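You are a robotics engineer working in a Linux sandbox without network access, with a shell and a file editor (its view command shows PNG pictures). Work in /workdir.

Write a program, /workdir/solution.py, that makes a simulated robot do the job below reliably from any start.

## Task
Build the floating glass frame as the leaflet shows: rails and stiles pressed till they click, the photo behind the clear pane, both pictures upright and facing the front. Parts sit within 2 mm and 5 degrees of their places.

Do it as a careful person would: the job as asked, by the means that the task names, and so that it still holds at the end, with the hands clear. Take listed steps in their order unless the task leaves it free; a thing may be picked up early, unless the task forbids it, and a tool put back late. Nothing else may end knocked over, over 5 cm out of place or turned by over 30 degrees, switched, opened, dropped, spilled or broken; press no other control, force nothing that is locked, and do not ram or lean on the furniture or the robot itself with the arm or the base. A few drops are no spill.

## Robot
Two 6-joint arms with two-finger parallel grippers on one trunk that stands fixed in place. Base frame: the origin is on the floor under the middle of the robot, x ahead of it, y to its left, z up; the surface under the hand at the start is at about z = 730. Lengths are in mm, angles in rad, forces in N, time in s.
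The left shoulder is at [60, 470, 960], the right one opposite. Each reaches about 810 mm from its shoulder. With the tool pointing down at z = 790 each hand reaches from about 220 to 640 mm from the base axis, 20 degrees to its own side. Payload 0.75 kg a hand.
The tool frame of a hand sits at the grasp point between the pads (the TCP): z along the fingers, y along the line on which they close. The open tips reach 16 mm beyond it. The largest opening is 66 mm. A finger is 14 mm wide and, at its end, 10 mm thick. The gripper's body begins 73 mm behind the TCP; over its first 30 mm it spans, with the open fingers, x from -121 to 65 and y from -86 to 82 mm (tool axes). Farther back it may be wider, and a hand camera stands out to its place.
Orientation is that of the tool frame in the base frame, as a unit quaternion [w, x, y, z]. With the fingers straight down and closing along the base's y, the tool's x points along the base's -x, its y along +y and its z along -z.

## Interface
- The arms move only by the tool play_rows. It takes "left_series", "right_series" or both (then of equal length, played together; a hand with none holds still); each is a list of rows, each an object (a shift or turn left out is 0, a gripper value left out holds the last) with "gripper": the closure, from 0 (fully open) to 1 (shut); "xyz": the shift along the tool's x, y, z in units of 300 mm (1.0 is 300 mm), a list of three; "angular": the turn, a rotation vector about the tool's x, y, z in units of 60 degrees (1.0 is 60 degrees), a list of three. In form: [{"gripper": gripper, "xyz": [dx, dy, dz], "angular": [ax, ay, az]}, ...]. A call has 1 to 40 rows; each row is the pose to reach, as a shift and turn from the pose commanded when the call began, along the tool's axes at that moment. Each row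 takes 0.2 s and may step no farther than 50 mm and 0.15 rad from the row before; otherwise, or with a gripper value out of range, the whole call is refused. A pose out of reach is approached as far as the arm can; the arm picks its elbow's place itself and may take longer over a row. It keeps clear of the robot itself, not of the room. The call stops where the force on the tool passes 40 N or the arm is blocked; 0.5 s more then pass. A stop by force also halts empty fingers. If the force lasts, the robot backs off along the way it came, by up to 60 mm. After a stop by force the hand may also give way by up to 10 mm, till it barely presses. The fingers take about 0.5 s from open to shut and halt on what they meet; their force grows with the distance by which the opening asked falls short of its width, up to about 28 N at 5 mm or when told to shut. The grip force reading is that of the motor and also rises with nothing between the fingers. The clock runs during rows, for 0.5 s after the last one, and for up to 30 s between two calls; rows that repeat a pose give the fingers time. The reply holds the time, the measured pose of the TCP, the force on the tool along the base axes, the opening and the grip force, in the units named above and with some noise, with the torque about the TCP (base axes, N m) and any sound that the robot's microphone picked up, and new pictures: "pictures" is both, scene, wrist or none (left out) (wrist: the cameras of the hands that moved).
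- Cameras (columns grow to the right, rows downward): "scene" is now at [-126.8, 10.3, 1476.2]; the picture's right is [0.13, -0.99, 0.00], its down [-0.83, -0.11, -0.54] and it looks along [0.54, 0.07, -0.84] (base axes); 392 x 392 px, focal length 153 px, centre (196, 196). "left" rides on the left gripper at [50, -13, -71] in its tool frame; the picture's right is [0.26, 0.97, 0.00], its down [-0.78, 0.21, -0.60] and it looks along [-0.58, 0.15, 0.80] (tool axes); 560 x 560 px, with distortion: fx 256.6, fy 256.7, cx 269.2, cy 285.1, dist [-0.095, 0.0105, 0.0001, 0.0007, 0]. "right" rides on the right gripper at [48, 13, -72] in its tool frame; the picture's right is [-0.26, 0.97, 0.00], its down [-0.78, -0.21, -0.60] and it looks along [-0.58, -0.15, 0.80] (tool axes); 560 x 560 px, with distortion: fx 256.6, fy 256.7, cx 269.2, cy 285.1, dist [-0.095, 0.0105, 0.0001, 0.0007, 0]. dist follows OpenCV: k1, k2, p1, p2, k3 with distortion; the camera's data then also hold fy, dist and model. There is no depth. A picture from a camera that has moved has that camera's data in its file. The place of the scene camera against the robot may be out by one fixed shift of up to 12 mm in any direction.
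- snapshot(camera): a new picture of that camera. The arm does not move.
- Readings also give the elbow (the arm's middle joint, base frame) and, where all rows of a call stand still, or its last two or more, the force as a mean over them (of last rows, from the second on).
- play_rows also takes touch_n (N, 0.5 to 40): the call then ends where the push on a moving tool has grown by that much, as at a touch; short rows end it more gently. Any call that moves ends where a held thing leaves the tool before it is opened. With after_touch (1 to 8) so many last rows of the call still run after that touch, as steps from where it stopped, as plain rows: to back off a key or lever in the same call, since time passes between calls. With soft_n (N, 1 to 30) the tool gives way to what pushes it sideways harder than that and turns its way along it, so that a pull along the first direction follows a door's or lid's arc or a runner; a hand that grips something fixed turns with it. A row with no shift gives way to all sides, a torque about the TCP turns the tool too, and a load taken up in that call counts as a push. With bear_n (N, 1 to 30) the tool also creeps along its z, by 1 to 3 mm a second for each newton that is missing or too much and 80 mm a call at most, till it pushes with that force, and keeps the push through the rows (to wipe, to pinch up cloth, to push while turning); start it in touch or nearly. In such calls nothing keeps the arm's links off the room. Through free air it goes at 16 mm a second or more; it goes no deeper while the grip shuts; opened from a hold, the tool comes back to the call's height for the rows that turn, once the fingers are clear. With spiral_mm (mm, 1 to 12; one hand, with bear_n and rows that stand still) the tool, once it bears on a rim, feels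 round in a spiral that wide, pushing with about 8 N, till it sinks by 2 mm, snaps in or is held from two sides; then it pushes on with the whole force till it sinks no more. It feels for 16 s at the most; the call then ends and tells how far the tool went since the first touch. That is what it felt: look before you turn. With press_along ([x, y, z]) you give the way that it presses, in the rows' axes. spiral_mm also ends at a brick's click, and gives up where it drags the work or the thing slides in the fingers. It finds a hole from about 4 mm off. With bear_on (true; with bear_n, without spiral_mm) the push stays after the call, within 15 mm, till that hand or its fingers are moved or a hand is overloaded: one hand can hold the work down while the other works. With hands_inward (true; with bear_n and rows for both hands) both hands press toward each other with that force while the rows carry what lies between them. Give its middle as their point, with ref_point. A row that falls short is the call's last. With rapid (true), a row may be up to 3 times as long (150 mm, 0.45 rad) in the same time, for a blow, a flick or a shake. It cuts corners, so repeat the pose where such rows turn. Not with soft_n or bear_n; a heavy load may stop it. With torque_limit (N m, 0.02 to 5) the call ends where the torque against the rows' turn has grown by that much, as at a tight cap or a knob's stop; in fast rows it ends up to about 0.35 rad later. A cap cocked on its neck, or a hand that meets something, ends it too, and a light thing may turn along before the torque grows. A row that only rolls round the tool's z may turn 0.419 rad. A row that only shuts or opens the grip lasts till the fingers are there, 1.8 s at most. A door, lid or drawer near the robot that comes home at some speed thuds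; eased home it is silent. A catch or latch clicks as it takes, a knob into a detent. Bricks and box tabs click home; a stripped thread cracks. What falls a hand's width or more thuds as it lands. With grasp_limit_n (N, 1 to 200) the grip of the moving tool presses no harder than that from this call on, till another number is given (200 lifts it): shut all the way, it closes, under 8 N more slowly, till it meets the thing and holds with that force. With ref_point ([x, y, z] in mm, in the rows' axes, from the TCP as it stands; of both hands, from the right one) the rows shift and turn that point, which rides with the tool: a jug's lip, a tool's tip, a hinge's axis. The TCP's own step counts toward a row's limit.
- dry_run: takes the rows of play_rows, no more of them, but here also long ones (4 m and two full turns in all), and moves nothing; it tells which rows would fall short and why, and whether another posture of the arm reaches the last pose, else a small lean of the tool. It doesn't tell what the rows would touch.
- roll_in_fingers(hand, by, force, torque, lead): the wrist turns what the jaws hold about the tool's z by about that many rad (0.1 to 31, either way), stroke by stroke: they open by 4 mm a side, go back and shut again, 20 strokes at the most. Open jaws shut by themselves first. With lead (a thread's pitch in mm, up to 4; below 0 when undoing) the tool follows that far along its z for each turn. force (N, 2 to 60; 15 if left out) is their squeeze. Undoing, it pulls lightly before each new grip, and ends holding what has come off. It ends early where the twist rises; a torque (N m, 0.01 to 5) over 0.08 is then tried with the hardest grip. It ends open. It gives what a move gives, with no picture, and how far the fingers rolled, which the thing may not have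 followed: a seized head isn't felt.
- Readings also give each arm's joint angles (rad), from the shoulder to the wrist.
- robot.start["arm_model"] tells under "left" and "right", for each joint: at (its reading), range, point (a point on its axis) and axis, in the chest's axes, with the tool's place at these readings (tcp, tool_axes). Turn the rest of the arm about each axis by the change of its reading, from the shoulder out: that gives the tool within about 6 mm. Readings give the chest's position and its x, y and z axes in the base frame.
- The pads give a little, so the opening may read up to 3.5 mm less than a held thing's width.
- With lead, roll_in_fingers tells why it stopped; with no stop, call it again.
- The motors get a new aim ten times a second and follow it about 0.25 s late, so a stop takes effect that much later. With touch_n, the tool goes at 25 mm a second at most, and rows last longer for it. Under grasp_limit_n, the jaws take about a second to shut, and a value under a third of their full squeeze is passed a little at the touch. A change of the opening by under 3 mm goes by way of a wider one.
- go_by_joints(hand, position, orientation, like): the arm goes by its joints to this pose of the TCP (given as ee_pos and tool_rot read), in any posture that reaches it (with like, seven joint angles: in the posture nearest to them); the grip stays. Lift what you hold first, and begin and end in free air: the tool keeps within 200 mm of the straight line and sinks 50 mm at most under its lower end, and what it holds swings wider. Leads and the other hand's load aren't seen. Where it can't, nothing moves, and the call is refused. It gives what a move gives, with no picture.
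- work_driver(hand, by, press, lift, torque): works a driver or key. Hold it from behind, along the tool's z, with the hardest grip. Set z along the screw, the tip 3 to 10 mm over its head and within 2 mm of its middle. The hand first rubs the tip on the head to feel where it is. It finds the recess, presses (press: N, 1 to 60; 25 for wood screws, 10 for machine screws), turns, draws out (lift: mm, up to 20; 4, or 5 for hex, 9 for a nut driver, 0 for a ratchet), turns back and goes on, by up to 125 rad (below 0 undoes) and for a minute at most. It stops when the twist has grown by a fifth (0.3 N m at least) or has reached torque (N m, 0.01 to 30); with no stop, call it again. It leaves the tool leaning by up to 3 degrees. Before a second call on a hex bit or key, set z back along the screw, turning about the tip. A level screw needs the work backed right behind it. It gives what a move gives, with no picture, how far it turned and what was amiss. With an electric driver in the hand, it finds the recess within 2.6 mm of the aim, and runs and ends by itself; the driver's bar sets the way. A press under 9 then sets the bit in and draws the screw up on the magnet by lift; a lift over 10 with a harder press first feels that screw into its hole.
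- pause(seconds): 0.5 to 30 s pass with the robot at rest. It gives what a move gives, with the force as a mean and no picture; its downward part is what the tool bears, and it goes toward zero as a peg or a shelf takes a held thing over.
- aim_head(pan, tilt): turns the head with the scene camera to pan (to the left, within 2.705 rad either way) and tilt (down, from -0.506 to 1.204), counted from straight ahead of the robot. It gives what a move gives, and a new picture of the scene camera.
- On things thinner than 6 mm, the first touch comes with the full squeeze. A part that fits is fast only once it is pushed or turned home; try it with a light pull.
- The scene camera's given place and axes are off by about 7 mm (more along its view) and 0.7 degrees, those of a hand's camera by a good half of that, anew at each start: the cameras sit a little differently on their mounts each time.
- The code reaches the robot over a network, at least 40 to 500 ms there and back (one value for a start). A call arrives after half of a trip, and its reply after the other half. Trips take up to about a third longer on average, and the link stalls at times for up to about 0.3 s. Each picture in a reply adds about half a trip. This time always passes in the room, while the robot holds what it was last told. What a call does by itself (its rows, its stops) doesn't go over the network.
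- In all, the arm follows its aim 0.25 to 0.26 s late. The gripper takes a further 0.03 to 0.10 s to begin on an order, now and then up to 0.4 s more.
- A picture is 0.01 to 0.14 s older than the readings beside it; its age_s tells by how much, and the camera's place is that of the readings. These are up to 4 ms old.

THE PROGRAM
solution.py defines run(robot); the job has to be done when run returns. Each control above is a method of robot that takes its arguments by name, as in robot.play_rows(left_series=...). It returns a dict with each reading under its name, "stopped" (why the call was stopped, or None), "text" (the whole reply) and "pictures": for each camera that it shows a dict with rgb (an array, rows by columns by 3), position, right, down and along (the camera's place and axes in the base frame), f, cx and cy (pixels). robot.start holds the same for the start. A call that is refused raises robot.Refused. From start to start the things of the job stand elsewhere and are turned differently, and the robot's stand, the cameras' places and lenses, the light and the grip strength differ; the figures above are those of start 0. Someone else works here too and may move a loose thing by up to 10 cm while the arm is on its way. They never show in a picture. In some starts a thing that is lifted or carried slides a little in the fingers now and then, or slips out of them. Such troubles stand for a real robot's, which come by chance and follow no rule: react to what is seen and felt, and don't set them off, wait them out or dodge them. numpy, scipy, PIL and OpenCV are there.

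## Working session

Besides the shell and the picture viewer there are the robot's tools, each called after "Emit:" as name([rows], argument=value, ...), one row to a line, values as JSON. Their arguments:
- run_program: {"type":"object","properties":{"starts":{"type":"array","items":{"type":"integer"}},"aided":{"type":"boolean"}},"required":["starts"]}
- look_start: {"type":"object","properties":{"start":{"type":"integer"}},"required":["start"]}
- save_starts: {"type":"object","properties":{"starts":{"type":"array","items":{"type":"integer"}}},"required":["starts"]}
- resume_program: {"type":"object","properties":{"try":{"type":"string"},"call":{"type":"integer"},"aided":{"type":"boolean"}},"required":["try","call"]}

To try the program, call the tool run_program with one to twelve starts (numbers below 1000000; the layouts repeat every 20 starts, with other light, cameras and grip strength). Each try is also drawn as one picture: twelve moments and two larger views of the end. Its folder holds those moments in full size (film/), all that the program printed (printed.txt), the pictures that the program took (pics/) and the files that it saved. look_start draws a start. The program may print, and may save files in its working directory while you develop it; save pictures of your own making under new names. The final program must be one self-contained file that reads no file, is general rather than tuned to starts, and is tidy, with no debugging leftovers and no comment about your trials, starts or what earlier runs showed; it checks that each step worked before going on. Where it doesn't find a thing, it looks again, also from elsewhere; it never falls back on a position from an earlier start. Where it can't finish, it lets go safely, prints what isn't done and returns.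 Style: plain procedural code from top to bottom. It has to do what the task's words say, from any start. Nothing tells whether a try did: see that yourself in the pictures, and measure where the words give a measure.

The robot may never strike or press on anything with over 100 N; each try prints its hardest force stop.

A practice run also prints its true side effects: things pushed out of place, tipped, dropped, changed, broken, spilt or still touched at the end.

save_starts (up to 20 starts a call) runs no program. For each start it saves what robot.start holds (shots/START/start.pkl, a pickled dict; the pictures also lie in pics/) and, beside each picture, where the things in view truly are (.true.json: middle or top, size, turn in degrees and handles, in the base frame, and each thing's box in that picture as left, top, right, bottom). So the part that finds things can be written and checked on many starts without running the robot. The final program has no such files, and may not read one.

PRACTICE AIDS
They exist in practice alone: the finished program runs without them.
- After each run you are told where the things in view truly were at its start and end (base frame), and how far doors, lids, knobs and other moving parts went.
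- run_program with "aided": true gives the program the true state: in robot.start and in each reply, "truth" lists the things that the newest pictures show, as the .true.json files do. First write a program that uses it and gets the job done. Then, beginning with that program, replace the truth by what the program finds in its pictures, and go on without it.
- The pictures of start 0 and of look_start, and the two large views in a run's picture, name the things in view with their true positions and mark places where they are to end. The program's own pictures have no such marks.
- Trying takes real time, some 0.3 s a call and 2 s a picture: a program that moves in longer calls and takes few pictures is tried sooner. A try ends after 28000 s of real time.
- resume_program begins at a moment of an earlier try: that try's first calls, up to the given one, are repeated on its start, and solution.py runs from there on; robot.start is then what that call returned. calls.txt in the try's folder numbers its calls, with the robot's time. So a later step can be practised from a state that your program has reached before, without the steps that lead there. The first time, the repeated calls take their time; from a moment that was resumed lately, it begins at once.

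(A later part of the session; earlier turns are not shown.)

View /workdir/pics/a.png

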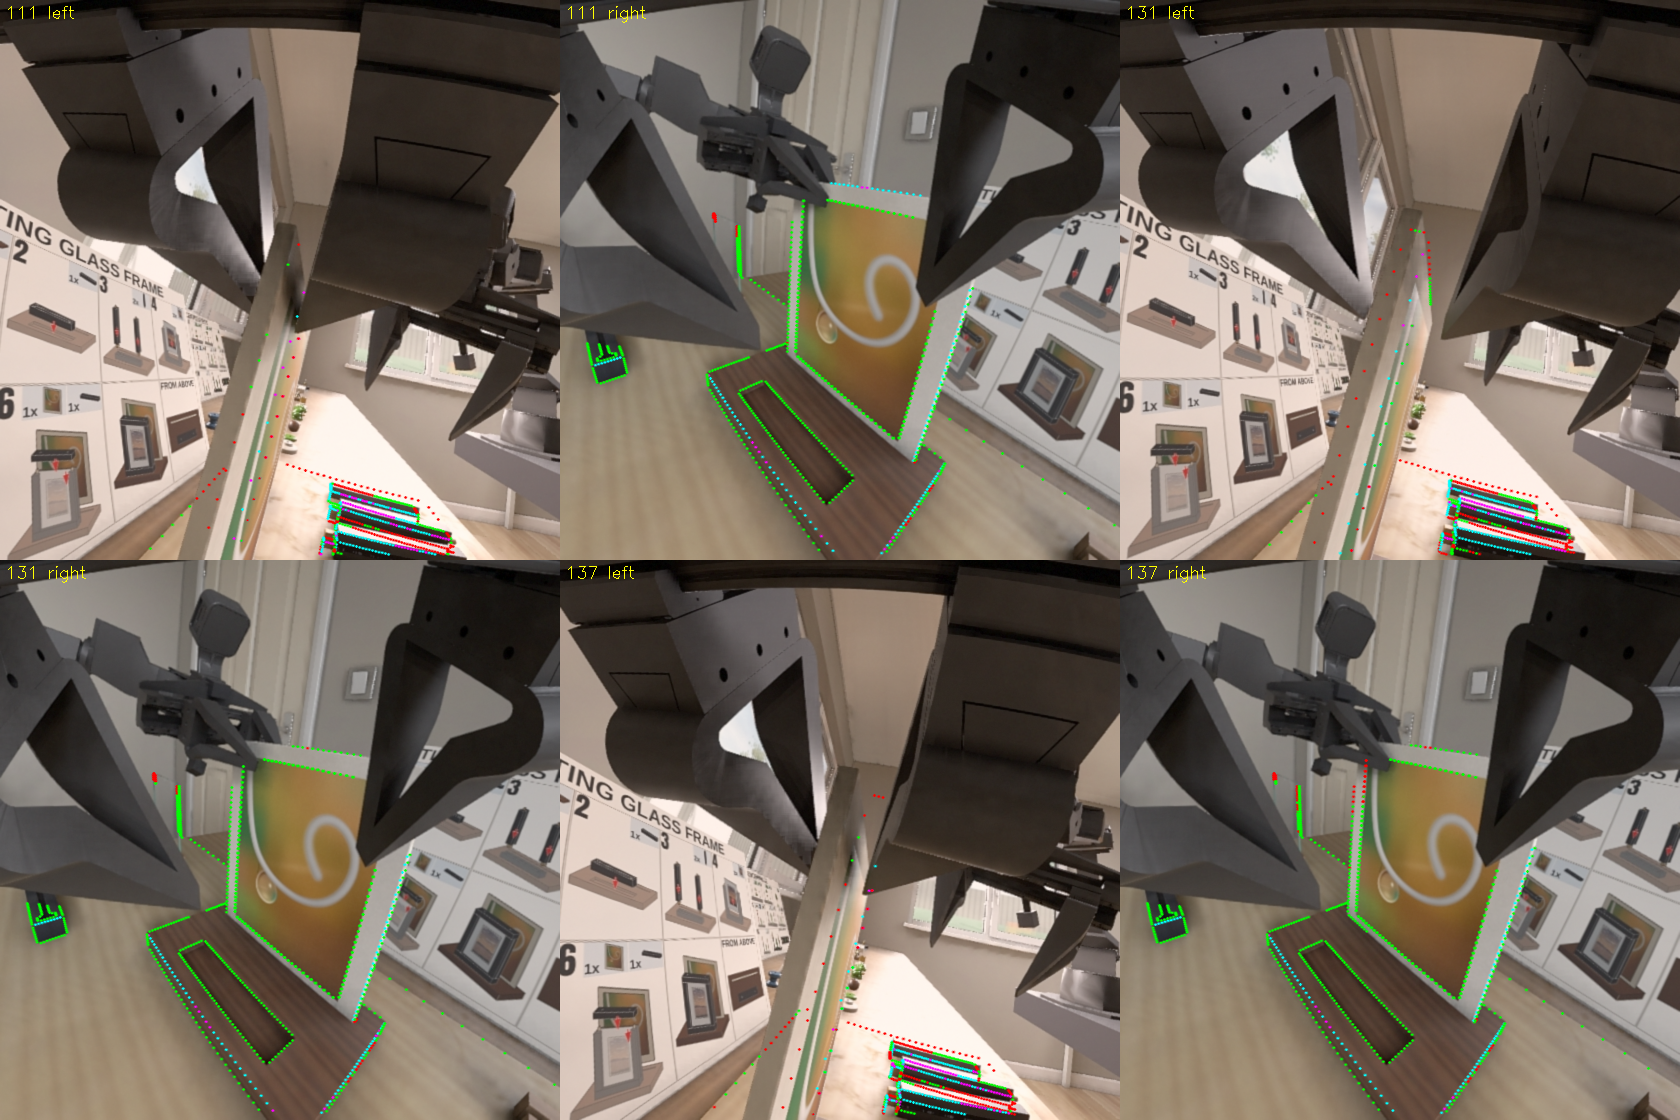

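```bash
cd /workdir && wc -l src/*.py && cat src/7fit.py
```

```text
   78 src/1geo.py
  134 src/2shapes.py
  255 src/3vis.py
  380 src/4arm.py
  335 src/5see.py
  272 src/6act.py
  247 src/7fit.py
   69 src/8main.py
 1770 total


# ---------------------------------------------------------------- fitting parts


def foot_corners(name):
    return np.array([(x, y, 1) for x in (-1, 1) for y in (-1, 1)]) * FOOT[name]


def foot_offsets(name):
    """How far the corners of a part's foot are from their places, along the plinth's axes, lowest first."""
    corners, thing = foot_corners(name), THING[name]
    offsets = apply(inv(where(THING["plinth"])) @ where(thing), corners) - apply(thing["goal"], corners)
    return offsets[np.argsort(offsets[:, 2])]


def height_of(name):
    return foot_offsets(name)[:, 2].mean()


def tool_over(hand, name, height, inset=0.0, lean=0.0):
    return tool_for(name, over(hand, name, THING[name]["goal"], height, inset, lean))


def levers(n, points):
    """How points that ride on a node move along the world's axes when the node moves."""
    T = where(n)
    axes = np.broadcast_to(T[:3, :3], (len(points), 3, 3))
    return np.concatenate([axes, np.cross(apply(inv(T), points)[:, None], axes)], axis=2)


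def watch(hand, name, keep_off=()):
    """Take an empty hand to where its camera tells best how a part's foot stands to what it enters."""
    loose = {other: node(where(THING[other]), spread(1.5, 1), form=SHAPES[other])
             for other in (name, *SUPPORTS.get(name, ("plinth",)))}
    built = [thing for other, thing in THING.items() if other not in loose and chain(thing)[0] is THING["plinth"]]
    hiding = [THING[other] for other in STANDS if other != name and THING[other]["parent"] is THING["board"]]
    hiding += robot_nodes()[2 - HANDS.index(hand):][:1]
    part, *supports = loose.values()
    corners = apply(part["T"], foot_corners(name))
    nearest = np.argmin([np.linalg.norm(corners - support["T"][:3, 3], axis=1) for support in supports], axis=0)
    gap = np.concatenate([levers(part, corners)] + [-levers(support, corners) * (nearest == k)[:, None, None]
                                                    for k, support in enumerate(supports)], axis=2)

    def worth(view, own_hand):
        things, free = [part, *supports, *built, *hiding, own_hand], [part, *supports, own_hand["parent"]]
        edges = visible_edges(view, things)
        useful = edges["plain"] & (edges["owner"] < len(loose) + len(built))
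        edges = {key: value[useful] for key, value in edges.items()}
        J = edge_jacobian(view, edges, things, free)
        cov = np.linalg.inv(np.linalg.inv(joint_covariance(free)) + J.T @ (J * edge_trust(edges["line"])[:, None]))
        return -np.log(np.einsum("cij,jk,cik->", gap, cov[:-6, :-6], gap) + 8e3 * np.trace(cov[3:5, 3:5])) / 2

    go_and_face(hand, corners.mean(0), (50, 230), worth, keep_off)


def look_at_work(name, shaken=True):
    """Look at a held part with both cameras; after contact it, and the plinth, may have shifted."""
    if shaken:
        loosen(name, 1, 1.5)
        loosen("plinth", 1.2, .4)
    sunk = name == "clear pane" and height_of(name) < ENTRY[name] - 20    # in front of the photo it hardly shows
    if not shows((interpret(snapshots(HANDS)) if sunk else look_at_held(HANDS, name))["plinth"]):
        loosen("plinth", 4, 1.5)
        if not look(HANDS, ["plinth"]):
            raise Missing("plinth", "is not where it was")


def carry_over(hand, name):
    """Carry a held part over its seat and set the other hand to watch."""
    thing = THING[name]
    cost, thing["goal"] = fitting(hand, name, (0, inv(thing["T"]), ARM[hand]["width"]), seat_scene(name), False)
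    if cost == np.inf:
        raise Trouble(f"the grip on the {name} does not suit its place")
    stages = ((ENTRY[name] + 24, 1, 1), (ENTRY[name], 1, 1), (ENTRY[name] - 6,), (RELEASE.get(name, 0),))
    postures = [angles(ARM[hand]["geometry"], tool_over(hand, name, *stage)) for stage in stages]
    make_way(hand, postures)
    travel(hand, postures[0])
    watch(OTHER[hand], name, [solid for q in postures[1:] for solid in arm_solids(hand, q)])
    look_at_work(name)


def hover(hand, name, height, aside=(0, 0)):
    """Hold a part ready to enter its seat, by small corrections in free air. Returns whether it was there already."""
    T = shift(*aside) @ tool_over(hand, name, height, 1, 1)
    aimed = apply(T @ THING[name]["T"], foot_corners(name))
    allowed = [*np.clip(np.multiply(TACTICS[name]["inset"], .4), .45, 1.5), 2] + .2 * (aimed - aimed.min(0))[:, 2:]
    for attempt in range(10):
        miss = (apply(where(THING[name]), foot_corners(name)) - aimed) @ where(THING["plinth"])[:3, :3]
        if (np.abs(miss) < allowed * (1.3 if attempt == 0 else .9 + attempt / 10)).all():
            return attempt == 0
        glide(hand, T, 3)
    return False


def press(hand, name, steps, jiggle=0.0):
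    """Push a held part through its foot, in steps of (tool pose, force along the plinth's axes)."""
    axes = where(THING["plinth"])[:3, :3]
    bear(hand, [(T, axes @ force) for T, force in steps], apply(THING[name]["T"], FOOT[name] * Z), jiggle)


def probe(hand, name):
    """Feel a part's leading corner into a narrow gap: set it down lightly; where it is held up, lift and aim anew."""
    entry = ENTRY[name]
    for attempt in range(6):
        glide(hand, tool_over(hand, name, entry - 2.5, 1, 1), 1.5, touching=True)
        reached = foot_offsets(name)[0, 2]
        if reached > entry - 4:
            glide(hand, tool_over(hand, name, max(min(reached, entry) - 3, entry - 5.5), 1, 1), 1.5, touching=True)
        if foot_offsets(name)[0, 2] < entry - 2:
            return True
        glide(hand, shift(z=6) @ tool(hand), 3)
        if attempt % 2:
            look_at_work(name)
        hover(hand, name, entry + 5, RNG.normal(0, .15 * attempt, 2))
    return False


def enter(hand, name):
    """Get a part's foot into its seat: one corner first, well inside, then slid to the walls till the rest drops in."""
    tactics, entry, corner = TACTICS[name], ENTRY[name], leading_corner(hand, name)
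    clear, rest, down = entry + (11 if name in PANES else 5), entry - tactics["dip"], tactics["push"][2]
    glide(hand, tool_over(hand, name, clear + 5, 1, 1), 5)
    for _ in range(3):
        look_at_work(name, False)
        if hover(hand, name, clear):
            break
    if down:
        heights = [*np.linspace(clear, rest, 5)[1:], rest]
        press(hand, name, [(tool_over(hand, name, z, 1, 1), -down * Z * (z == rest)) for z in heights])
    elif not probe(hand, name):
        return False
    for strength in (1, 1.6, 2.3):
        x, y = strength * corner * tactics["push"][:2]
        lower, steps = entry - (8 if name in PANES else 6), []
        for t in (.35, .7, 1, 1, 1, 1) if x else ():
            steps.append((tool_over(hand, name, rest, (1 - t, 1), 1), [t * x, 0, -down]))
        for t in (.35, .7, 1, 1, 1, 1, 1) if y else ():
            steps.append((tool_over(hand, name, rest, (x == 0, 1 - t), 1), [x, t * y, -down]))
        for t in (.2, .4, .6, .8, 1, 1, 1, 1):
            steps.append((tool_over(hand, name, rest + (lower - rest) * t, (x == 0, 0), 1 - (1 - LAST_LEAN) * t),
                          [.7 * x, .7 * y, -down - 1.5]))
        press(hand, name, steps, 1 if down else .6)
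        look_at_work(name)
        offsets = foot_offsets(name)
        if (offsets[0, :2] * corner > [1.8 if name == "clear pane" else 3.5, 4.5 if name in PANES else 2.5]).any():
            return False    # it has slid past its seat
        if offsets[2, 2] < entry - 1.5:
            return True
        if not y:
            return False
    return False


def push_home(hand, name, clicks):
    """Straighten a part that has entered its seat, and push it down to its place; rails and stiles till they click."""
    end, lean, stalls, seen_at = RELEASE.get(name, 0), LAST_LEAN, 0, height_of(name)
    sideways = .3 * leading_corner(hand, name) * TACTICS[name]["push"][:2]
    while ROBOT["clicks"] <= clicks and stalls < 3 and (lean or height_of(name) > end + 1.5 + 2 * (stalls > 0)):
        height, shares = height_of(name), (.15, .3, .5, .7, .85, 1, 1, 1, 1) if lean or stalls else (.35, .7, 1, 1)
        force = [*sideways * [lean > 0 or name in PANES, lean > 0], -2 - stalls]
        steps = [(tool_over(hand, name, height + max(-8, end - height) * t, (name == "photo pane", 0), lean * (1 - t)),
                  force) for t in shares]
        press(hand, name, steps, .8 if lean or stalls else 0)
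        if lean or height_of(name) > height - 1 or height_of(name) < max(seen_at - 35, end + 1.5):
            look_at_work(name)
            seen_at = height_of(name)
        lean, stalls = 0, stalls + 1 if height_of(name) > height - 1 else 0
    if name in RAILS + STILES:
        snap_in(hand, name, 3 if name == "top rail" else clicks)    # the top rail presses every joint home
        return height_of(name) < 5
    return height_of(name) < end + 3.5


def snap_in(hand, name, clicks):
    """Press a part ever harder till more than so many clicks have been heard, or harder than any joint needs."""
    for force in (7, 11, 15, 19):
        if ROBOT["clicks"] > clicks and height_of(name) < 2.5:
            return
        press(hand, name, [(tool_over(hand, name, min(height_of(name), 1)), -force * Z)] * 6, .6)
        look_at_work(name)


def let_go(hand, name):
    """Leave a part in its seat and see that it stays there."""
    ease_off(hand)
    lodge(THING[name], THING["plinth"], THING[name]["goal"], *PLAY[name])
    draw_back(hand, ARM[hand]["width"] + SPARE)
    loosen("plinth", 1.2, .4)
    for _ in range(3):
        if look(HANDS, [name]):
            return
        watch(OTHER[hand], name)
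    raise Missing(name, "does not show in its seat")


def lean_of(name):
    """Look how far the top of a part that stands loose in a slot is from its place. Several leans are tried."""
    thing, views, tries = THING[name], snapshots(HANDS), []
    interpret(views)
    free = [thing] + [ARM[hand]["tool"] for hand in HANDS]
    before, home = save(free), PLACES[name] @ shift(y=thing["T"][1, 3])
    for degrees in (-2.4, -1.2, 0, 1.2, 2.4):
        lodge(thing, THING["plinth"], home @ turn(Y, degrees), *PLAY[name])
        counts = fit(views, [thing] + [other for other in THING.values() if other is not thing] + robot_nodes(), free)
        tries.append((merit(counts), shows(counts[0]), thing["T"]))
        restore(before)
    _, found, T = max(tries, key=lambda t: t[0])
    lodge(thing, THING["plinth"], T, *PLAY[name])
    return apply(inv(PLACES[name]) @ T, SHAPES[name]["bulk"][0][7] * Z)[0]


def leave_upright(hand, name, gap=2):
    """Steady a part that could lean in its slot between slightly opened fingers, till it stands by itself."""
    width, across = ARM[hand]["width"], where(THING["plinth"])[:3, 0]
    ease_off(hand)
    lodge(THING[name], THING["plinth"], inv(where(THING["plinth"])) @ where(THING[name]), *PLAY[name])
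    set_grip(hand, width + 5)
    start = tool(hand)
    for _ in range(8):
        set_grip(hand, width + gap)
        for _ in range(6):
            call("pause", seconds=.5)
            lean = lean_of(name)
            if abs(lean) < 1:
                break
            glide(hand, pose(across * (across @ (tool(hand) - start)[:3, 3] - lean)) @ start, 1)
        set_grip(hand, width + SPARE)
        call("pause", seconds=1)
        if abs(lean_of(name)) < 2:
            break
    draw_back(hand, width + SPARE)
    if abs(lean_of(name)) > 3:
        print(f"The {name} leans in its slot.")


def fit_in(hand, name):
    """Put a held part into its place and let go of it."""
    carry_over(hand, name)
    for _ in range(4):
        clicks = ROBOT["clicks"]
        if (enter(hand, name) or ROBOT["clicks"] > clicks) and push_home(hand, name, clicks):
            return leave_upright(hand, name) if name == "backdrop" else let_go(hand, name)
        ease_off(hand)
        glide(hand, shift(z=ENTRY[name] + 14 - foot_offsets(name)[0, 2]) @ tool(hand), 5)
        look_at_work(name)
    raise Trouble(f"the {name} does not go into its seat")
```

```bash
cd /workdir && cat src/6act.py
```

```text
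# ---------------------------------------------------------------- how the parts go in

SUPPORTS = {**dict.fromkeys(STILES, ("bottom rail",)), **dict.fromkeys((*PANES, "top rail"), STILES)}
# How far above its place a part first meets its seat, and where the fingers must let go of it.
ENTRY = {"bottom rail": POCKET_DEPTH, "top rail": DOWEL_LENGTH, "backdrop": SLOT_DEPTH,
         **dict.fromkeys(STILES, TENON_LENGTH), **dict.fromkeys(PANES, STILE_LENGTH + GROOVE_DEPTH)}
RELEASE = {"clear pane": 23}
# How far a part in its seat may be from its place, along and about the axes.
PLAY = {**dict.fromkeys(RAILS + STILES, ((.2, .2, .4), (.08, .08, .3))),
        **dict.fromkeys(PANES, ((.8, .4, .4), (.2, .6, .3))), "backdrop": ((.4, .8, .4), (.2, .6, .3))}
# A corner of the end with which a part enters its seat; of the top rail, the rear rim of a dowel hole.
FOOT = {"bottom rail": (14, 66, 0), **dict.fromkeys(STILES, (7.8, 3.8, -TENON_LENGTH)),
        **dict.fromkeys(PANES, (1.5, 52.5, 0)), "top rail": (-3, 57, 0), "backdrop": (2.5, 90, 0)}
# A part enters with one corner first. That corner is set in from the seat's walls along x and y (mm) while the part
# leans toward it (degrees). It dips so far (mm) before pushes along x, along y and down (N) slide it to the walls.
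# The top rail leans the other way, so that the rims of its holes catch on the dowels as it slides over them.
TACTICS = {
    "bottom rail": {"inset": (3, 4), "lean": (5, 1.2), "dip": 2, "push": (2.5, 2.5, 2)},
    **dict.fromkeys(STILES, {"inset": (2.5, 2), "lean": (6, 9), "dip": 1, "push": (2.2, 2, 2)}),
    "photo pane": {"inset": (1.75, 2.5), "lean": (0, 8), "dip": 5, "push": (0, 1.2, 0)},
    "clear pane": {"inset": (8, 9), "lean": (0, 11), "dip": 5, "push": (.8, 1.2, 0)},
    "top rail": {"inset": (2, 0), "lean": (-10, 0), "dip": -.5, "push": (2, 0, 2)},
    "backdrop": {"inset": (0, 4), "lean": (0, 4), "dip": 5, "push": (0, 1.5, 0)},
}
LAST_LEAN = .18    # the share of the lean that is left when all corners are in


def leading_corner(hand, name):
    """The signs along x and y of the corner that goes in first. An arm draws a part more gently than it pushes."""
    return np.array([1 if name in PANES else -1, 1 if hand == "left" else -1])


def over(hand, name, goal, height, inset=0.0, lean=0.0):
    """A part's pose with its leading corner over a goal on the plinth, with shares of the inset and of the lean."""
    corner, tactics = leading_corner(hand, name), TACTICS[name]
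    pivot = pose(goal[:3, 3] + np.multiply(FOOT[name], [*corner, 1]))
    about_y, about_x = lean * corner * tactics["lean"] * [1, -1]
    leaning = pivot @ turn(Y, about_y) @ turn(X, about_x) @ inv(pivot)
    return where(THING["plinth"]) @ shift(*-corner * tactics["inset"] * inset, height) @ leaning @ goal


# ---------------------------------------------------------------- choosing grips

PAD = shift(4, 0, 10)    # where the fingers touch, in the tool's frame
SPARE = 18               # how much wider than a part the fingers open around it


def grips(name):
    """The ways to hold a part: what speaks against each, the tool's pose in the part's frame, and the width held."""
    if name in STILES:
        ways = [(abs(z - 28) / 12 + abs(tilt - 60) / 30, shift(z=z) @ aim(azimuth, tilt), 28 if azimuth % 180 else 18)
                for z in (24, 34, 50, 70, 100) for tilt in (55, 65, 75, 90) for azimuth in (0, 90, 180, 270)]
    elif name in RAILS:
        ways = [(abs(y) / 12 + tilt / 40, shift(0, y, 10 if name == "top rail" else 17) @ aim(azimuth, tilt), 28)
                for y in (0, -10, 10, -25, 25, -42, 42, -55, 55) for tilt in (0, 8, 15, 22, 30, 40, 48)
                for azimuth in (90, -90)]
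    else:
        thick, half, top = SHAPES[name]["bulk"][0][7] * [2, 1, 1]
        ways = [(abs(y) / 25 + tilt / 60 + (depth < 10) / 2, shift(0, y, top - depth) @ aim(azimuth, tilt), thick)
                for y in np.linspace(-1, 1, 7) * min(.75 * half, 48) for tilt in (0, 20, 35, 48, 60, 72)
                for azimuth in (90, -90) for depth in {"clear pane": [5], "photo pane": [5, 12], "backdrop": [12]}[name]]
    return [(cost, G @ turn(Z, roll) @ inv(PAD), width) for cost, G, width in ways for roll in (0, 180)]


def scene_with(name, T, extra=()):
    """The obstacles for a hand at a part that stands at T."""
    return body(surroundings([name]) + bulk(name, T) + list(extra))


def seat_scene(name):
    """The obstacles for a hand that fits a part."""
    return body(surroundings(PANES if name in PANES else [name]))


@functools.lru_cache(maxsize=None)
def hand_bodies(opening):
    solids = hand_solids(opening)
    return body(solids[:6]), body(solids[6:])


def awkwardness(hand, poses, width, world, strict=True):
    """What speaks against taking a hand with open fingers through some tool poses; inf if it cannot be."""
    postures = []
    for T in poses:
        postures.append(posture(hand, T, 0 if strict else .1))
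        if postures[-1] is None:
            return np.inf
    fingers, palm = hand_bodies(round(width + SPARE))
    room = min(min(4 * clearance(hand, q, fingers, world), clearance(hand, q, palm, world)) for q in postures[1:])
    margins = np.minimum(postures - LOWEST, HIGHEST - postures).min(0)
    strain = np.maximum([.15, .15, .35, .15, .25, .15] - margins, 0).max()
    return np.inf if room < (5 if strict else -3) else max(20 - room, 0) / 8 + 7 * strain


def taking(hand, grip, T, world):
    """The awkwardness of taking or leaving a part at T."""
    _, G, width = grip
    return awkwardness(hand, [shift(z=35) @ T @ G, T @ G, T @ G @ shift(z=-35)], width, world)


def fitting(hand, name, grip, world, strict=True):
    """The awkwardness of fitting a part with a grip, and the goal on the plinth that suits the grip best."""
    (_, G, width), options = grip, []
    for goal in [PLACES[name], PLACES[name] @ turn(Z, 180)][:1 if name in ("photo pane", "backdrop") else 2]:
        entering, leaving = over(hand, name, goal, ENTRY[name], 1, 1), over(hand, name, goal, RELEASE.get(name, 0))
        upright = over(hand, name, goal, ENTRY[name] - 6)
        poses = [shift(z=24) @ entering @ G, entering @ G, upright @ G, leaving @ G, leaving @ G @ shift(z=-35)]
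        options.append((awkwardness(hand, poses, width, world, strict), goal))
    return min(options, key=lambda option: option[0])


def plan(name):
    """The hand and the grip to take a part with, and where to bring it for another grip if that is needed.

    After setbacks, chance has a say, so that another grip gets its turn."""
    giver, T = holder(name), where(THING[name])
    ways = [(hand, grip) for hand in HANDS if hand != giver for grip in grips(name)]
    here, there = scene_with(name, T, arm_solids(giver, ARM[giver]["q"]) if giver else ()), seat_scene(name)
    own = np.array([grip[0] for _, grip in ways]) + RNG.uniform(0, .7 * ROBOT["setbacks"], len(ways))
    to_take = np.array([taking(hand, grip, T, here) for hand, grip in ways])
    to_fit = own + [fitting(hand, name, grip, there)[0] for hand, grip in ways]
    best = int(np.argmin(to_take + to_fit))
    options = [(to_take[best] + to_fit[best], *ways[best], None)]
    if options[0][0] > to_fit.min() + 3 and not giver:
        first = [k for k in np.argsort(to_take + .5 * own)[:12] if to_take[k] < np.inf]
        second = [k for k in np.argsort(to_fit)[:20] if to_fit[k] < np.inf]
        for stop in itertools.islice(meeting_spots(name) if name in STANDS else free_spots(name), 120):
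            world = scene_with(name, stop)
            leaving, k = min(((to_take[k] + .5 * own[k] + taking(*ways[k], stop, world), k) for k in first),
                             default=(np.inf, 0))
            if leaving == np.inf:
                continue
            hand, grip = ways[k]
            if name in STANDS:
                world = scene_with(name, stop, arm_solids(hand, posture(hand, stop @ grip[1])))
            retaking = min((to_fit[j] + taking(*ways[j], stop, world) for j in second
                            if name not in STANDS or ways[j][0] != hand), default=np.inf)
            options.append((2 + .3 * leaving + retaking, hand, grip, stop))
    cost, hand, grip, stop = min(options, key=lambda option: option[0])
    if cost == np.inf:
        raise Trouble(f"no grip on the {name} leads to its place")
    return hand, grip, stop


def free_spots(name):
    """Random poses in which a part would lie free on the board, on the face that it lies on."""
    board, T = where(THING["board"]), where(THING[name])
    middle = bulk(name)[0].mean(0) * [1, 1, 0]
    others = body([s for other in THING if other not in (name, "board") for s in bulk(other)] + bulk("board")[1:])[0]
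    for _ in range(3000):
        spot = apply(board, [RNG.uniform(-150, 50), RNG.uniform(-330, 330), 0]) * [1, 1, 0]
        stop = pose(spot) @ turn(Z, RNG.uniform(-180, 180)) @ pose(-middle) @ T
        points = body(bulk(name, stop))[1]
        if (np.abs(apply(inv(board), points)[:, :2]) < [172, 390]).all() and distance(points, others) > 20:
            yield stop


def meeting_spots(name):
    """Random upright poses in free air in which a part may pass from one hand to the other."""
    others = body(surroundings([name]))[0]
    for _ in range(3000):
        stop = shift(*RNG.uniform([300, -100, 800], [520, 100, 1000])) @ turn(Z, RNG.uniform(-15, 15))
        if distance(body(bulk(name, stop))[1], others) > 50:
            yield stop


# ---------------------------------------------------------------- taking and leaving parts


def tool_for(name, T):
    """The tool's pose that puts a held part at T."""
    return T @ inv(THING[name]["T"])


def reachable(hand, T):
    q = posture(hand, T, .1)
    if q is None:
        raise Trouble(f"the {hand} arm does not reach")
    return q


def take_hold(hand, name, G, width):
    """Close the fingers on a part, with the tool at G in the part's frame."""
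    thing, eyes = THING[name], HANDS if holder(name) else [hand]
    set_grip(hand, width + SPARE)
    postures = [reachable(hand, where(thing) @ G @ shift(z=-back)) for back in (35, 0)]
    make_way(hand, postures)
    travel(hand, postures[0])
    loosen(name, 2, .5)
    if not shows(interpret(snapshots(eyes), [name])[name], .45 if name in STANDS else .6):
        raise Missing(name, "is not where it was")
    if name in STILES and right_way_round(ARM[hand]["view"], thing) < -.12:
        thing["T"] = thing["T"] @ END_FOR_END
        raise Trouble(f"the {name} lies the other way round")
    settle(hand, where(thing) @ G @ shift(z=-25), (4, 2, 4), 2)
    glide(hand, where(thing) @ G, 7)
    if look(eyes, [name]) or name in STANDS:    # a pane hardly shows edge on
        settle(hand, where(thing) @ G, (2, 1.2, 1.5))
        set_grip(hand, 0)
    if abs(ARM[hand]["opening"] + .8 - width) > min(3, width / 2):
        draw_back(hand, width + SPARE)
        raise Missing(name, "is not between the fingers")
    ARM[hand]["width"] = ARM[hand]["opening"]
    thing.update(T=inv(tool(hand)) @ where(thing), parent=ARM[hand]["tool"], cov=spread(1.5, 2))


def pick(name, hand, grip, stop):
    """Take a part from where it lies or stands, or from the other hand, and lift it clear."""
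    (_, G, width), thing, giver = grip, THING[name], holder(name)
    take_hold(hand, name, G, width)
    thing["stop"] = stop
    if giver:
        draw_back(giver, width + SPARE)
    else:
        thing["origin"] = where(thing)
        glide(hand, shift(z=35) @ tool(hand), 7)
    look_at_held(HANDS if giver else [hand], name)


def look_at_held(hands, name):
    """Find a held part in new pictures, even if it has slid between the fingers. Returns the counts of the fit."""
    thing, views = THING[name], snapshots(hands)
    for mm, degrees in ((0, 0), (3, 4), (6, 10)):
        thing["cov"] = thing["cov"] + spread((mm, 0, mm), (0, degrees, 0), thing["T"])
        counts = interpret(views, [name])
        if shows(counts[name]):
            return counts
    raise Trouble(f"the {name} does not show in the fingers")


def draw_back(hand, opening):
    """Open the fingers and draw them back from a part, till they could shut or open wide without touching it."""
    set_grip(hand, opening)
    start, world = tool(hand), obstacles(hand)
    for back in range(35, 120, 20):
        if back > 35 and posture(hand, start @ shift(z=-back), .1) is None:
            return
        glide(hand, start @ shift(z=-back), 8)
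        if min(clearance(hand, ARM[hand]["q"], hand_bodies(width)[0], world) for width in (0, 33, 66)) > 6:
            return


def put_down(hand, name, stop):
    """Set a part down on the board or into its stand."""
    postures = [reachable(hand, tool_for(name, shift(z=height) @ stop)) for height in (35, 0)]
    make_way(hand, postures)
    travel(hand, postures[0])
    look_at_held([hand], name)
    clear = 23 if name in STANDS else 4
    glide(hand, tool_for(name, shift(z=clear + 3) @ stop), 8)
    settle(hand, tool_for(name, shift(z=clear) @ stop), (2, .6, 2) if name in STANDS else 2.5)
    glide(hand, tool_for(name, shift(z=-1) @ stop), 2, touching=True)
    lying = node(stop, on_table(4, 2, stop), form=SHAPES[name])
    THING[name] = in_stand(name, THING["board"]) if name in STANDS else lying
    draw_back(hand, ARM[hand]["opening"] + SPARE)
    look([hand], [name])


def fetch(name):
    """Get a part into a hand, in a grip that suits its place. Returns the hand."""
    for _ in range(5):
        hand = holder(name)
        if hand and THING[name]["stop"] is None:
            return hand
        if hand and name in STANDS:
            travel(hand, reachable(hand, tool_for(name, THING[name]["stop"])))
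        elif hand:
            put_down(hand, name, THING[name]["stop"])
        pick(name, *plan(name))
    raise Trouble(f"the {name} does not get into a suitable grip")
```

```bash
cd /workdir && cat src/8main.py && cat dev/t17.py && cat dev/dbg2.py
```

```text
# ---------------------------------------------------------------- the job


def find_again(name):
    """Look for a thing that is not where it was thought to be."""
    if name == "plinth":
        for hand in HANDS:
            travel(hand, RESTING[hand])
        find_plinth()
    elif name in RAILS + STILES:
        hints = [shift(*bulk(name)[0].mean(0)[:2], BOARD_TOP + 14)] if name in THING else []
        THING.pop(name, None)
        search_board(hints)
    elif not holder(name):
        thing = THING[name] = in_stand(name, THING["board"])
        for mm in (3, 8, 16):
            hand = min(HANDS, key=lambda h: apart(SHOULDERS[h], where(thing))[0])
            overlook(hand, pose(bulk(name)[0].mean(0)))
            loosen(name, mm / 2, .5)
            thing["cov"] = thing["cov"] + spread((0, mm, 0), (0, 1.5, 0))
            if look([hand], [name]):
                thing["home"] = shift(y=thing["T"][1, 3] - thing["home"][1, 3]) @ thing["home"]
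                return
        raise Trouble(f"the {name} is not to be found")


def install(name):
    """Fetch a part and fit it, starting afresh after whatever goes wrong."""
    missing = []
    for ROBOT["setbacks"] in range(8):
        try:
            for hand in HANDS if ROBOT["setbacks"] else ():
                ease_off(hand)
            while missing:
                find_again(missing[-1])
                missing.pop()
            return fit_in(fetch(name), name)
        except Trouble as trouble:
            print(f"{trouble}; trying again")
            if isinstance(trouble, Missing):
                missing.append(trouble.name)
            elif holder(name) and name in RAILS + STILES:
                THING[name]["stop"] = THING[name]["origin"]
    raise Trouble(f"the {name} could not be fitted")


def clear_hands():
    """Put back what a hand still holds, and take both hands away from the work."""
    for hand in HANDS:
        try:
            for name in held(hand):
                put_down(hand, name, THING[name]["origin"])
            travel(hand, RESTING[hand])
        except Trouble as trouble:
            print(f"The {hand} hand stays where it is: {trouble}.")


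def run(robot):
    to_do = list(PLACES)
    try:
        get_bearings(robot)
        while to_do:
            install(to_do[0])
            print(f"The {to_do.pop(0)} is in its place.")
    except Trouble as trouble:
        print(f"Giving up: {trouble}. Not fitted: {', '.join(to_do)}.")
    clear_hands()
# practice: backdrop only, repeated releases
def leave_upright(hand, name):
    width, across = ARM[hand]["width"], where(THING["plinth"])[:3, 0]
    DBG['cap'] = 1e9
    ease_off(hand)
    lodge(THING[name], THING["plinth"], inv(where(THING["plinth"])) @ where(THING[name]), *PLAY[name])
    start = tool(hand)
    def at(): return apply(inv(where(THING['plinth']) @ PLACES[name]) @ tool(hand), PAD[:3, 3])[0]
    x0 = at()
    def go(x, pace): glide(hand, pose(across * (x - x0)) @ start, pace)
    for cycle in range(9):
        room = (3.5, 2.7, 6)[cycle % 3]; leans = []
        if cycle: set_grip(hand, width + 1.5); go((6, -6)[cycle % 2], 3)
        set_grip(hand, width + 2 * room)
        for k in range(6):
            call("pause", seconds=1.5)
            lean = lean_of(name); leans.append('%.1f(%.1f)' % (lean, at()))
            if abs(lean) < 1.3 and abs(at()) < room - 1.5 or k == 5: break
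            side = np.sign(lean - at())
            go(side * (2.5 - room), .7)
        set_grip(hand, width + 26)
        call("pause", seconds=1.5)
        print(hand[0], room, *leans, '-> %.1f' % lean_of(name))
    draw_back(hand, width + SPARE + 8)
    print('last %.1f' % lean_of(name))
def run(robot):
    get_bearings(robot)
    install('backdrop')
    clear_hands()
run = guarded(run)


# ======== DEBUG HARNESS (not part of the solution)
import sys, pickle, time, io, os, traceback
np.set_printoptions(precision=2, suppress=True, linewidth=220)
DBG = {'n': 0, 'rgb': {}, 't0': time.time(), 't': 0, 'off': False}
def tw(T):
    d = twist(T); return np.r_[d[:3], np.degrees(d[3:])].round(2)
def sd(n):
    d = np.sqrt(np.diag(n['cov'])); return np.r_[d[:3], np.degrees(d[3:])].round(2)
LOGF = None
def P(*a):
    global LOGF
    if LOGF is None: LOGF = sys.stdout if DBG['off'] else open('log.txt', 'w')
    print('[%d %.0fs]' % (DBG['n'], DBG['t']), *a, file=LOGF, flush=True)
_make_view = make_view
def make_view(picture, camera_node):
    v = _make_view(picture, camera_node); v['call'] = DBG['n']
    DBG['rgb'][id(v['image'])] = (v['image'], cv2.imencode('.png', picture['rgb'])[1])
    for k in list(DBG['rgb'])[:-8]:
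        if not any(a.get('view', {}).get('image') is DBG['rgb'][k][0] for a in ARM.values()): del DBG['rgb'][k]
    return v
class _Pk(pickle.Pickler):
    def persistent_id(self, o):
        if isinstance(o, dict) and 'tangents' in o:
            for k, s in SHAPES.items():
                if s is o: return ('s', k)
        if isinstance(o, np.ndarray) and id(o) in DBG['rgb']: return ('i', DBG['rgb'][id(o)][1].tobytes())
class _Up(pickle.Unpickler):
    def persistent_load(self, p):
        if p[0] == 's': return SHAPES[p[1]]
        b = np.frombuffer(p[1], np.uint8); im = cv2.GaussianBlur(cv2.imdecode(b, 1).astype(np.float32), (0, 0), .5) + 12
        DBG['rgb'][id(im)] = (im, b); return im
def dump(tag, **extra):
    if DBG['off']: return
    with open('%s_%03d.pkl' % (tag, DBG['n']), 'wb') as f:
        _Pk(f).dump({'ARM': ARM, 'THING': THING, 'n': DBG['n'], 'JOB': {k: v for k, v in ROBOT.items() if k != 'robot'}, **extra})
def load(path):
    DBG['rgb'].clear()
    d = _Up(open(path, 'rb')).load()
    ARM.clear(); ARM.update(d['ARM']); THING.clear(); THING.update(d['THING']); ROBOT.update(d['JOB']); DBG['n'] = d['n']
    return d
_call = call
def call(control, **a):
    if DBG['t'] > DBG.get('cap', 1e9): raise Cap()
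    r = _call(control, **a); DBG['n'] += 1; DBG['t'] = r.get('t', DBG['t']); DBG['key'] = keyof(r)
    if control == 'snapshot' and 'heard' in r['text']: P('SNAPSHOT', r['text'])
    if control != 'snapshot':
        hs = [h for h in HANDS if h + '_series' in a] or [a.get('hand', 'left')]; h = hs[0]
        extra = [l for l in r['text'].split('\n') if not l.startswith(('left_', 'right_', 'chest', 'head', 't:')) and 'joints allow' not in l]
        P('   ', h[0], len(a.get(h + '_series', [])), [k for k in a if 'series' not in k] or '', 'at', tool(h)[:3, 3], 'F', r[h + '_contact_force'], 'op', r[h + '_opening'], r['stopped'] or '', extra or '', {k: r[k] for k in r if 'sound' in k} or '')
    return r
_play = play
def play(hand, postures, *a, **k):
    r = _play(hand, postures, *a, **k); G = frames(ARM[hand]['geometry'], postures[-1])[-1]
    P('        miss', tool(hand)[:3, 3] - G[:3, 3], np.degrees(twist(tool(hand) @ inv(G))[3:]), 'dq', np.degrees(ARM[hand]['q'] - postures[-1]), 'side', ARM[hand]['side'].astype(int))
    return r
_interpret = interpret
def interpret(views, wanted=(), **k):
    hands = [h for h in HANDS if any(v is ARM[h]['view'] for v in views)]
    dump('look', hands=hands, wanted=wanted, k=k)
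    T0 = {h: tool(h) for h in HANDS}; W0 = {n: t['T'] for n, t in THING.items()}; t = time.process_time()
    c = _interpret(views, wanted, **k)
    P('LOOK', hands, wanted, '%.1fs' % (time.process_time() - t), ' '.join('%s %d/%d' % (n[:6], *v[:2]) + ('(%d/%d)' % (*v[3:],) if n in wanted else '') for n, v in c.items() if v[1]))
    for h in hands: P('      innov', h[0], tw(inv(T0[h]) @ tool(h)), 'sd', sd(ARM[h]['tool']))
    for n, th in THING.items():
        m = apart(W0[n], th['T'])
        if n in wanted or m[0] > 1 or m[1] > 1: P('      ', n, 'moved', tw(inv(W0[n]) @ th['T']), 'at', tw(inv(where(THING['plinth'])) @ where(th)), 'sd', sd(th))
    dump('seen', hands=hands)
    return c
def checkpoint(label):
    if DBG['off']: return
    dump('state'); open('states.txt','a').write('%d %s %s\n' % (DBG['n'], DBG.get('key'), label)); P('CHECKPOINT', label)
def keyof(r):
    return '%.1f' % r['t'] if 'left_ee_pos' in r else '/'.join('%.0f' % x for x in list(r['pictures'].values())[0]['position'])
def resume(robot):
    if robot.start.get('t', 1) < .5: return None
    best = None
    for l in open('/workdir/resume.txt').read().splitlines():
        r, n = l.split()[:2]; n = int(n)
        f = [f for f in ('/workdir/runs/%s/%s_%03d.pkl' % (r, k, n) for k in ('state', 'seen')) if os.path.exists(f)][0]
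        load(f); s = robot.start
        if 'left_ee_pos' in s: d = sum(np.linalg.norm(frames(nominal(h), ARM[h]['read'])[-1][:3, 3] - s[h + '_ee_pos']) for h in HANDS)
        else: d = sum(np.linalg.norm((frames(nominal(h), ARM[h]['read'])[-1] @ ARM[h]['camera']['T'])[:3, 3] - p['position']) for h, p in s['pictures'].items())
        if best is None or d < best[0]: best = d, f
    load(best[1]); ROBOT['robot'] = robot; P('RESUMED', best); print('RESUMED', best)
    return best[1]
def rel(name):
    T = inv(where(THING['plinth']) @ PLACES[name]) @ where(THING[name])
    return tw(T @ turn(Z, 180) if T[0, 0] < 0 else T)
_plan = plan
def plan(name):
    t = time.process_time(); r = _plan(name)
    P('PLAN', name, r[0], 'cost %.1f' % r[1][0], 'pad', (r[1][1] @ PAD)[:3, 3], 'dir', r[1][1][:3, 2], 'camx', r[1][1][:3, 0], 'stop', None if r[2] is None else tw(inv(where(THING['plinth'])) @ r[2]), '%.1fs' % (time.process_time() - t))
    return r
_law = look_at_work
def look_at_work(name, *a, **k):
    _law(name, *a, **k); o = foot_offsets(name) if 'goal' in THING[name] else np.zeros((4, 3))
    T = inv(THING[name]['goal']) @ inv(where(THING['plinth'])) @ where(THING[name]); R = THING[name]['goal'][:3, :3]
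    P('REL', name, 'low', o[0].round(1), 'z', o[1:, 2].round(1), 'rot', (R @ tw(T)[3:]).round(1), 'plinth', where(THING['plinth'])[:2, 3].round(1))
class Cap(BaseException): pass
def guarded(f):
    def run(robot):
        try: f(robot)
        except (Exception, Cap): P(traceback.format_exc()); print(traceback.format_exc()[-300:])
        P('END real %.0f s, cpu %.0f s' % (time.time() - DBG['t0'], time.process_time()))
    return run
def traced(f):
    def g(hand, name, *a):
        P('BEGIN', f.__name__, name, *a[:1]); r = f(hand, name, *a); P('RESULT', f.__name__, name, r); return r
    return g
enter, push_home, let_go, carry_over, probe = map(traced, (enter, push_home, let_go, carry_over, probe))
def FO(name):
    o = foot_offsets(name); return 'low', o[0].round(1), 'high', o[3].round(1)
_hover, _press, _glide, _to = hover, press, glide, lean_of
def hover(hand, name, *a):
    n = DBG['n']; r = _hover(hand, name, *a); P('HOVER', name, DBG['n'] - n, 'moves', *FO(name)); return r
def press(hand, name, *a):
    _press(hand, name, *a); P('FOOT', *FO(name))
def glide(hand, goal, pace=12., touching=False):
    _glide(hand, goal, pace, touching)
    for name in held(hand):
        if touching and 'goal' in THING[name]: P('FOOT', *FO(name))
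def lean_of(name):
    r = _to(name); P('TOP', r if r is None else round(r, 1), rel(name), 'tool', [apply(inv(where(THING['plinth']) @ PLACES[name]) @ tool(h), PAD[:3, 3]).round(1) for h in HANDS], [ARM[h]['opening'] for h in HANDS]); return r
_fit_in = fit_in
def fit_in(hand, name):
    checkpoint('held '+name); return _fit_in(hand, name)
_install = install
def install(name):
    DBG['cap'] = DBG['t'] + DBG.get('allow', 420)
    if THING[name]['parent'] is not THING['plinth']: _install(name)
    P('DONE', name, rel(name), 'clicks', ROBOT['clicks']); checkpoint('in ' + name); DBG['cap'] = 1e9
_print = print
def print(*a, **k):
    _print(*a, **k)
    if 'file' not in k and not DBG['off']: P('PRINT', *a)
```

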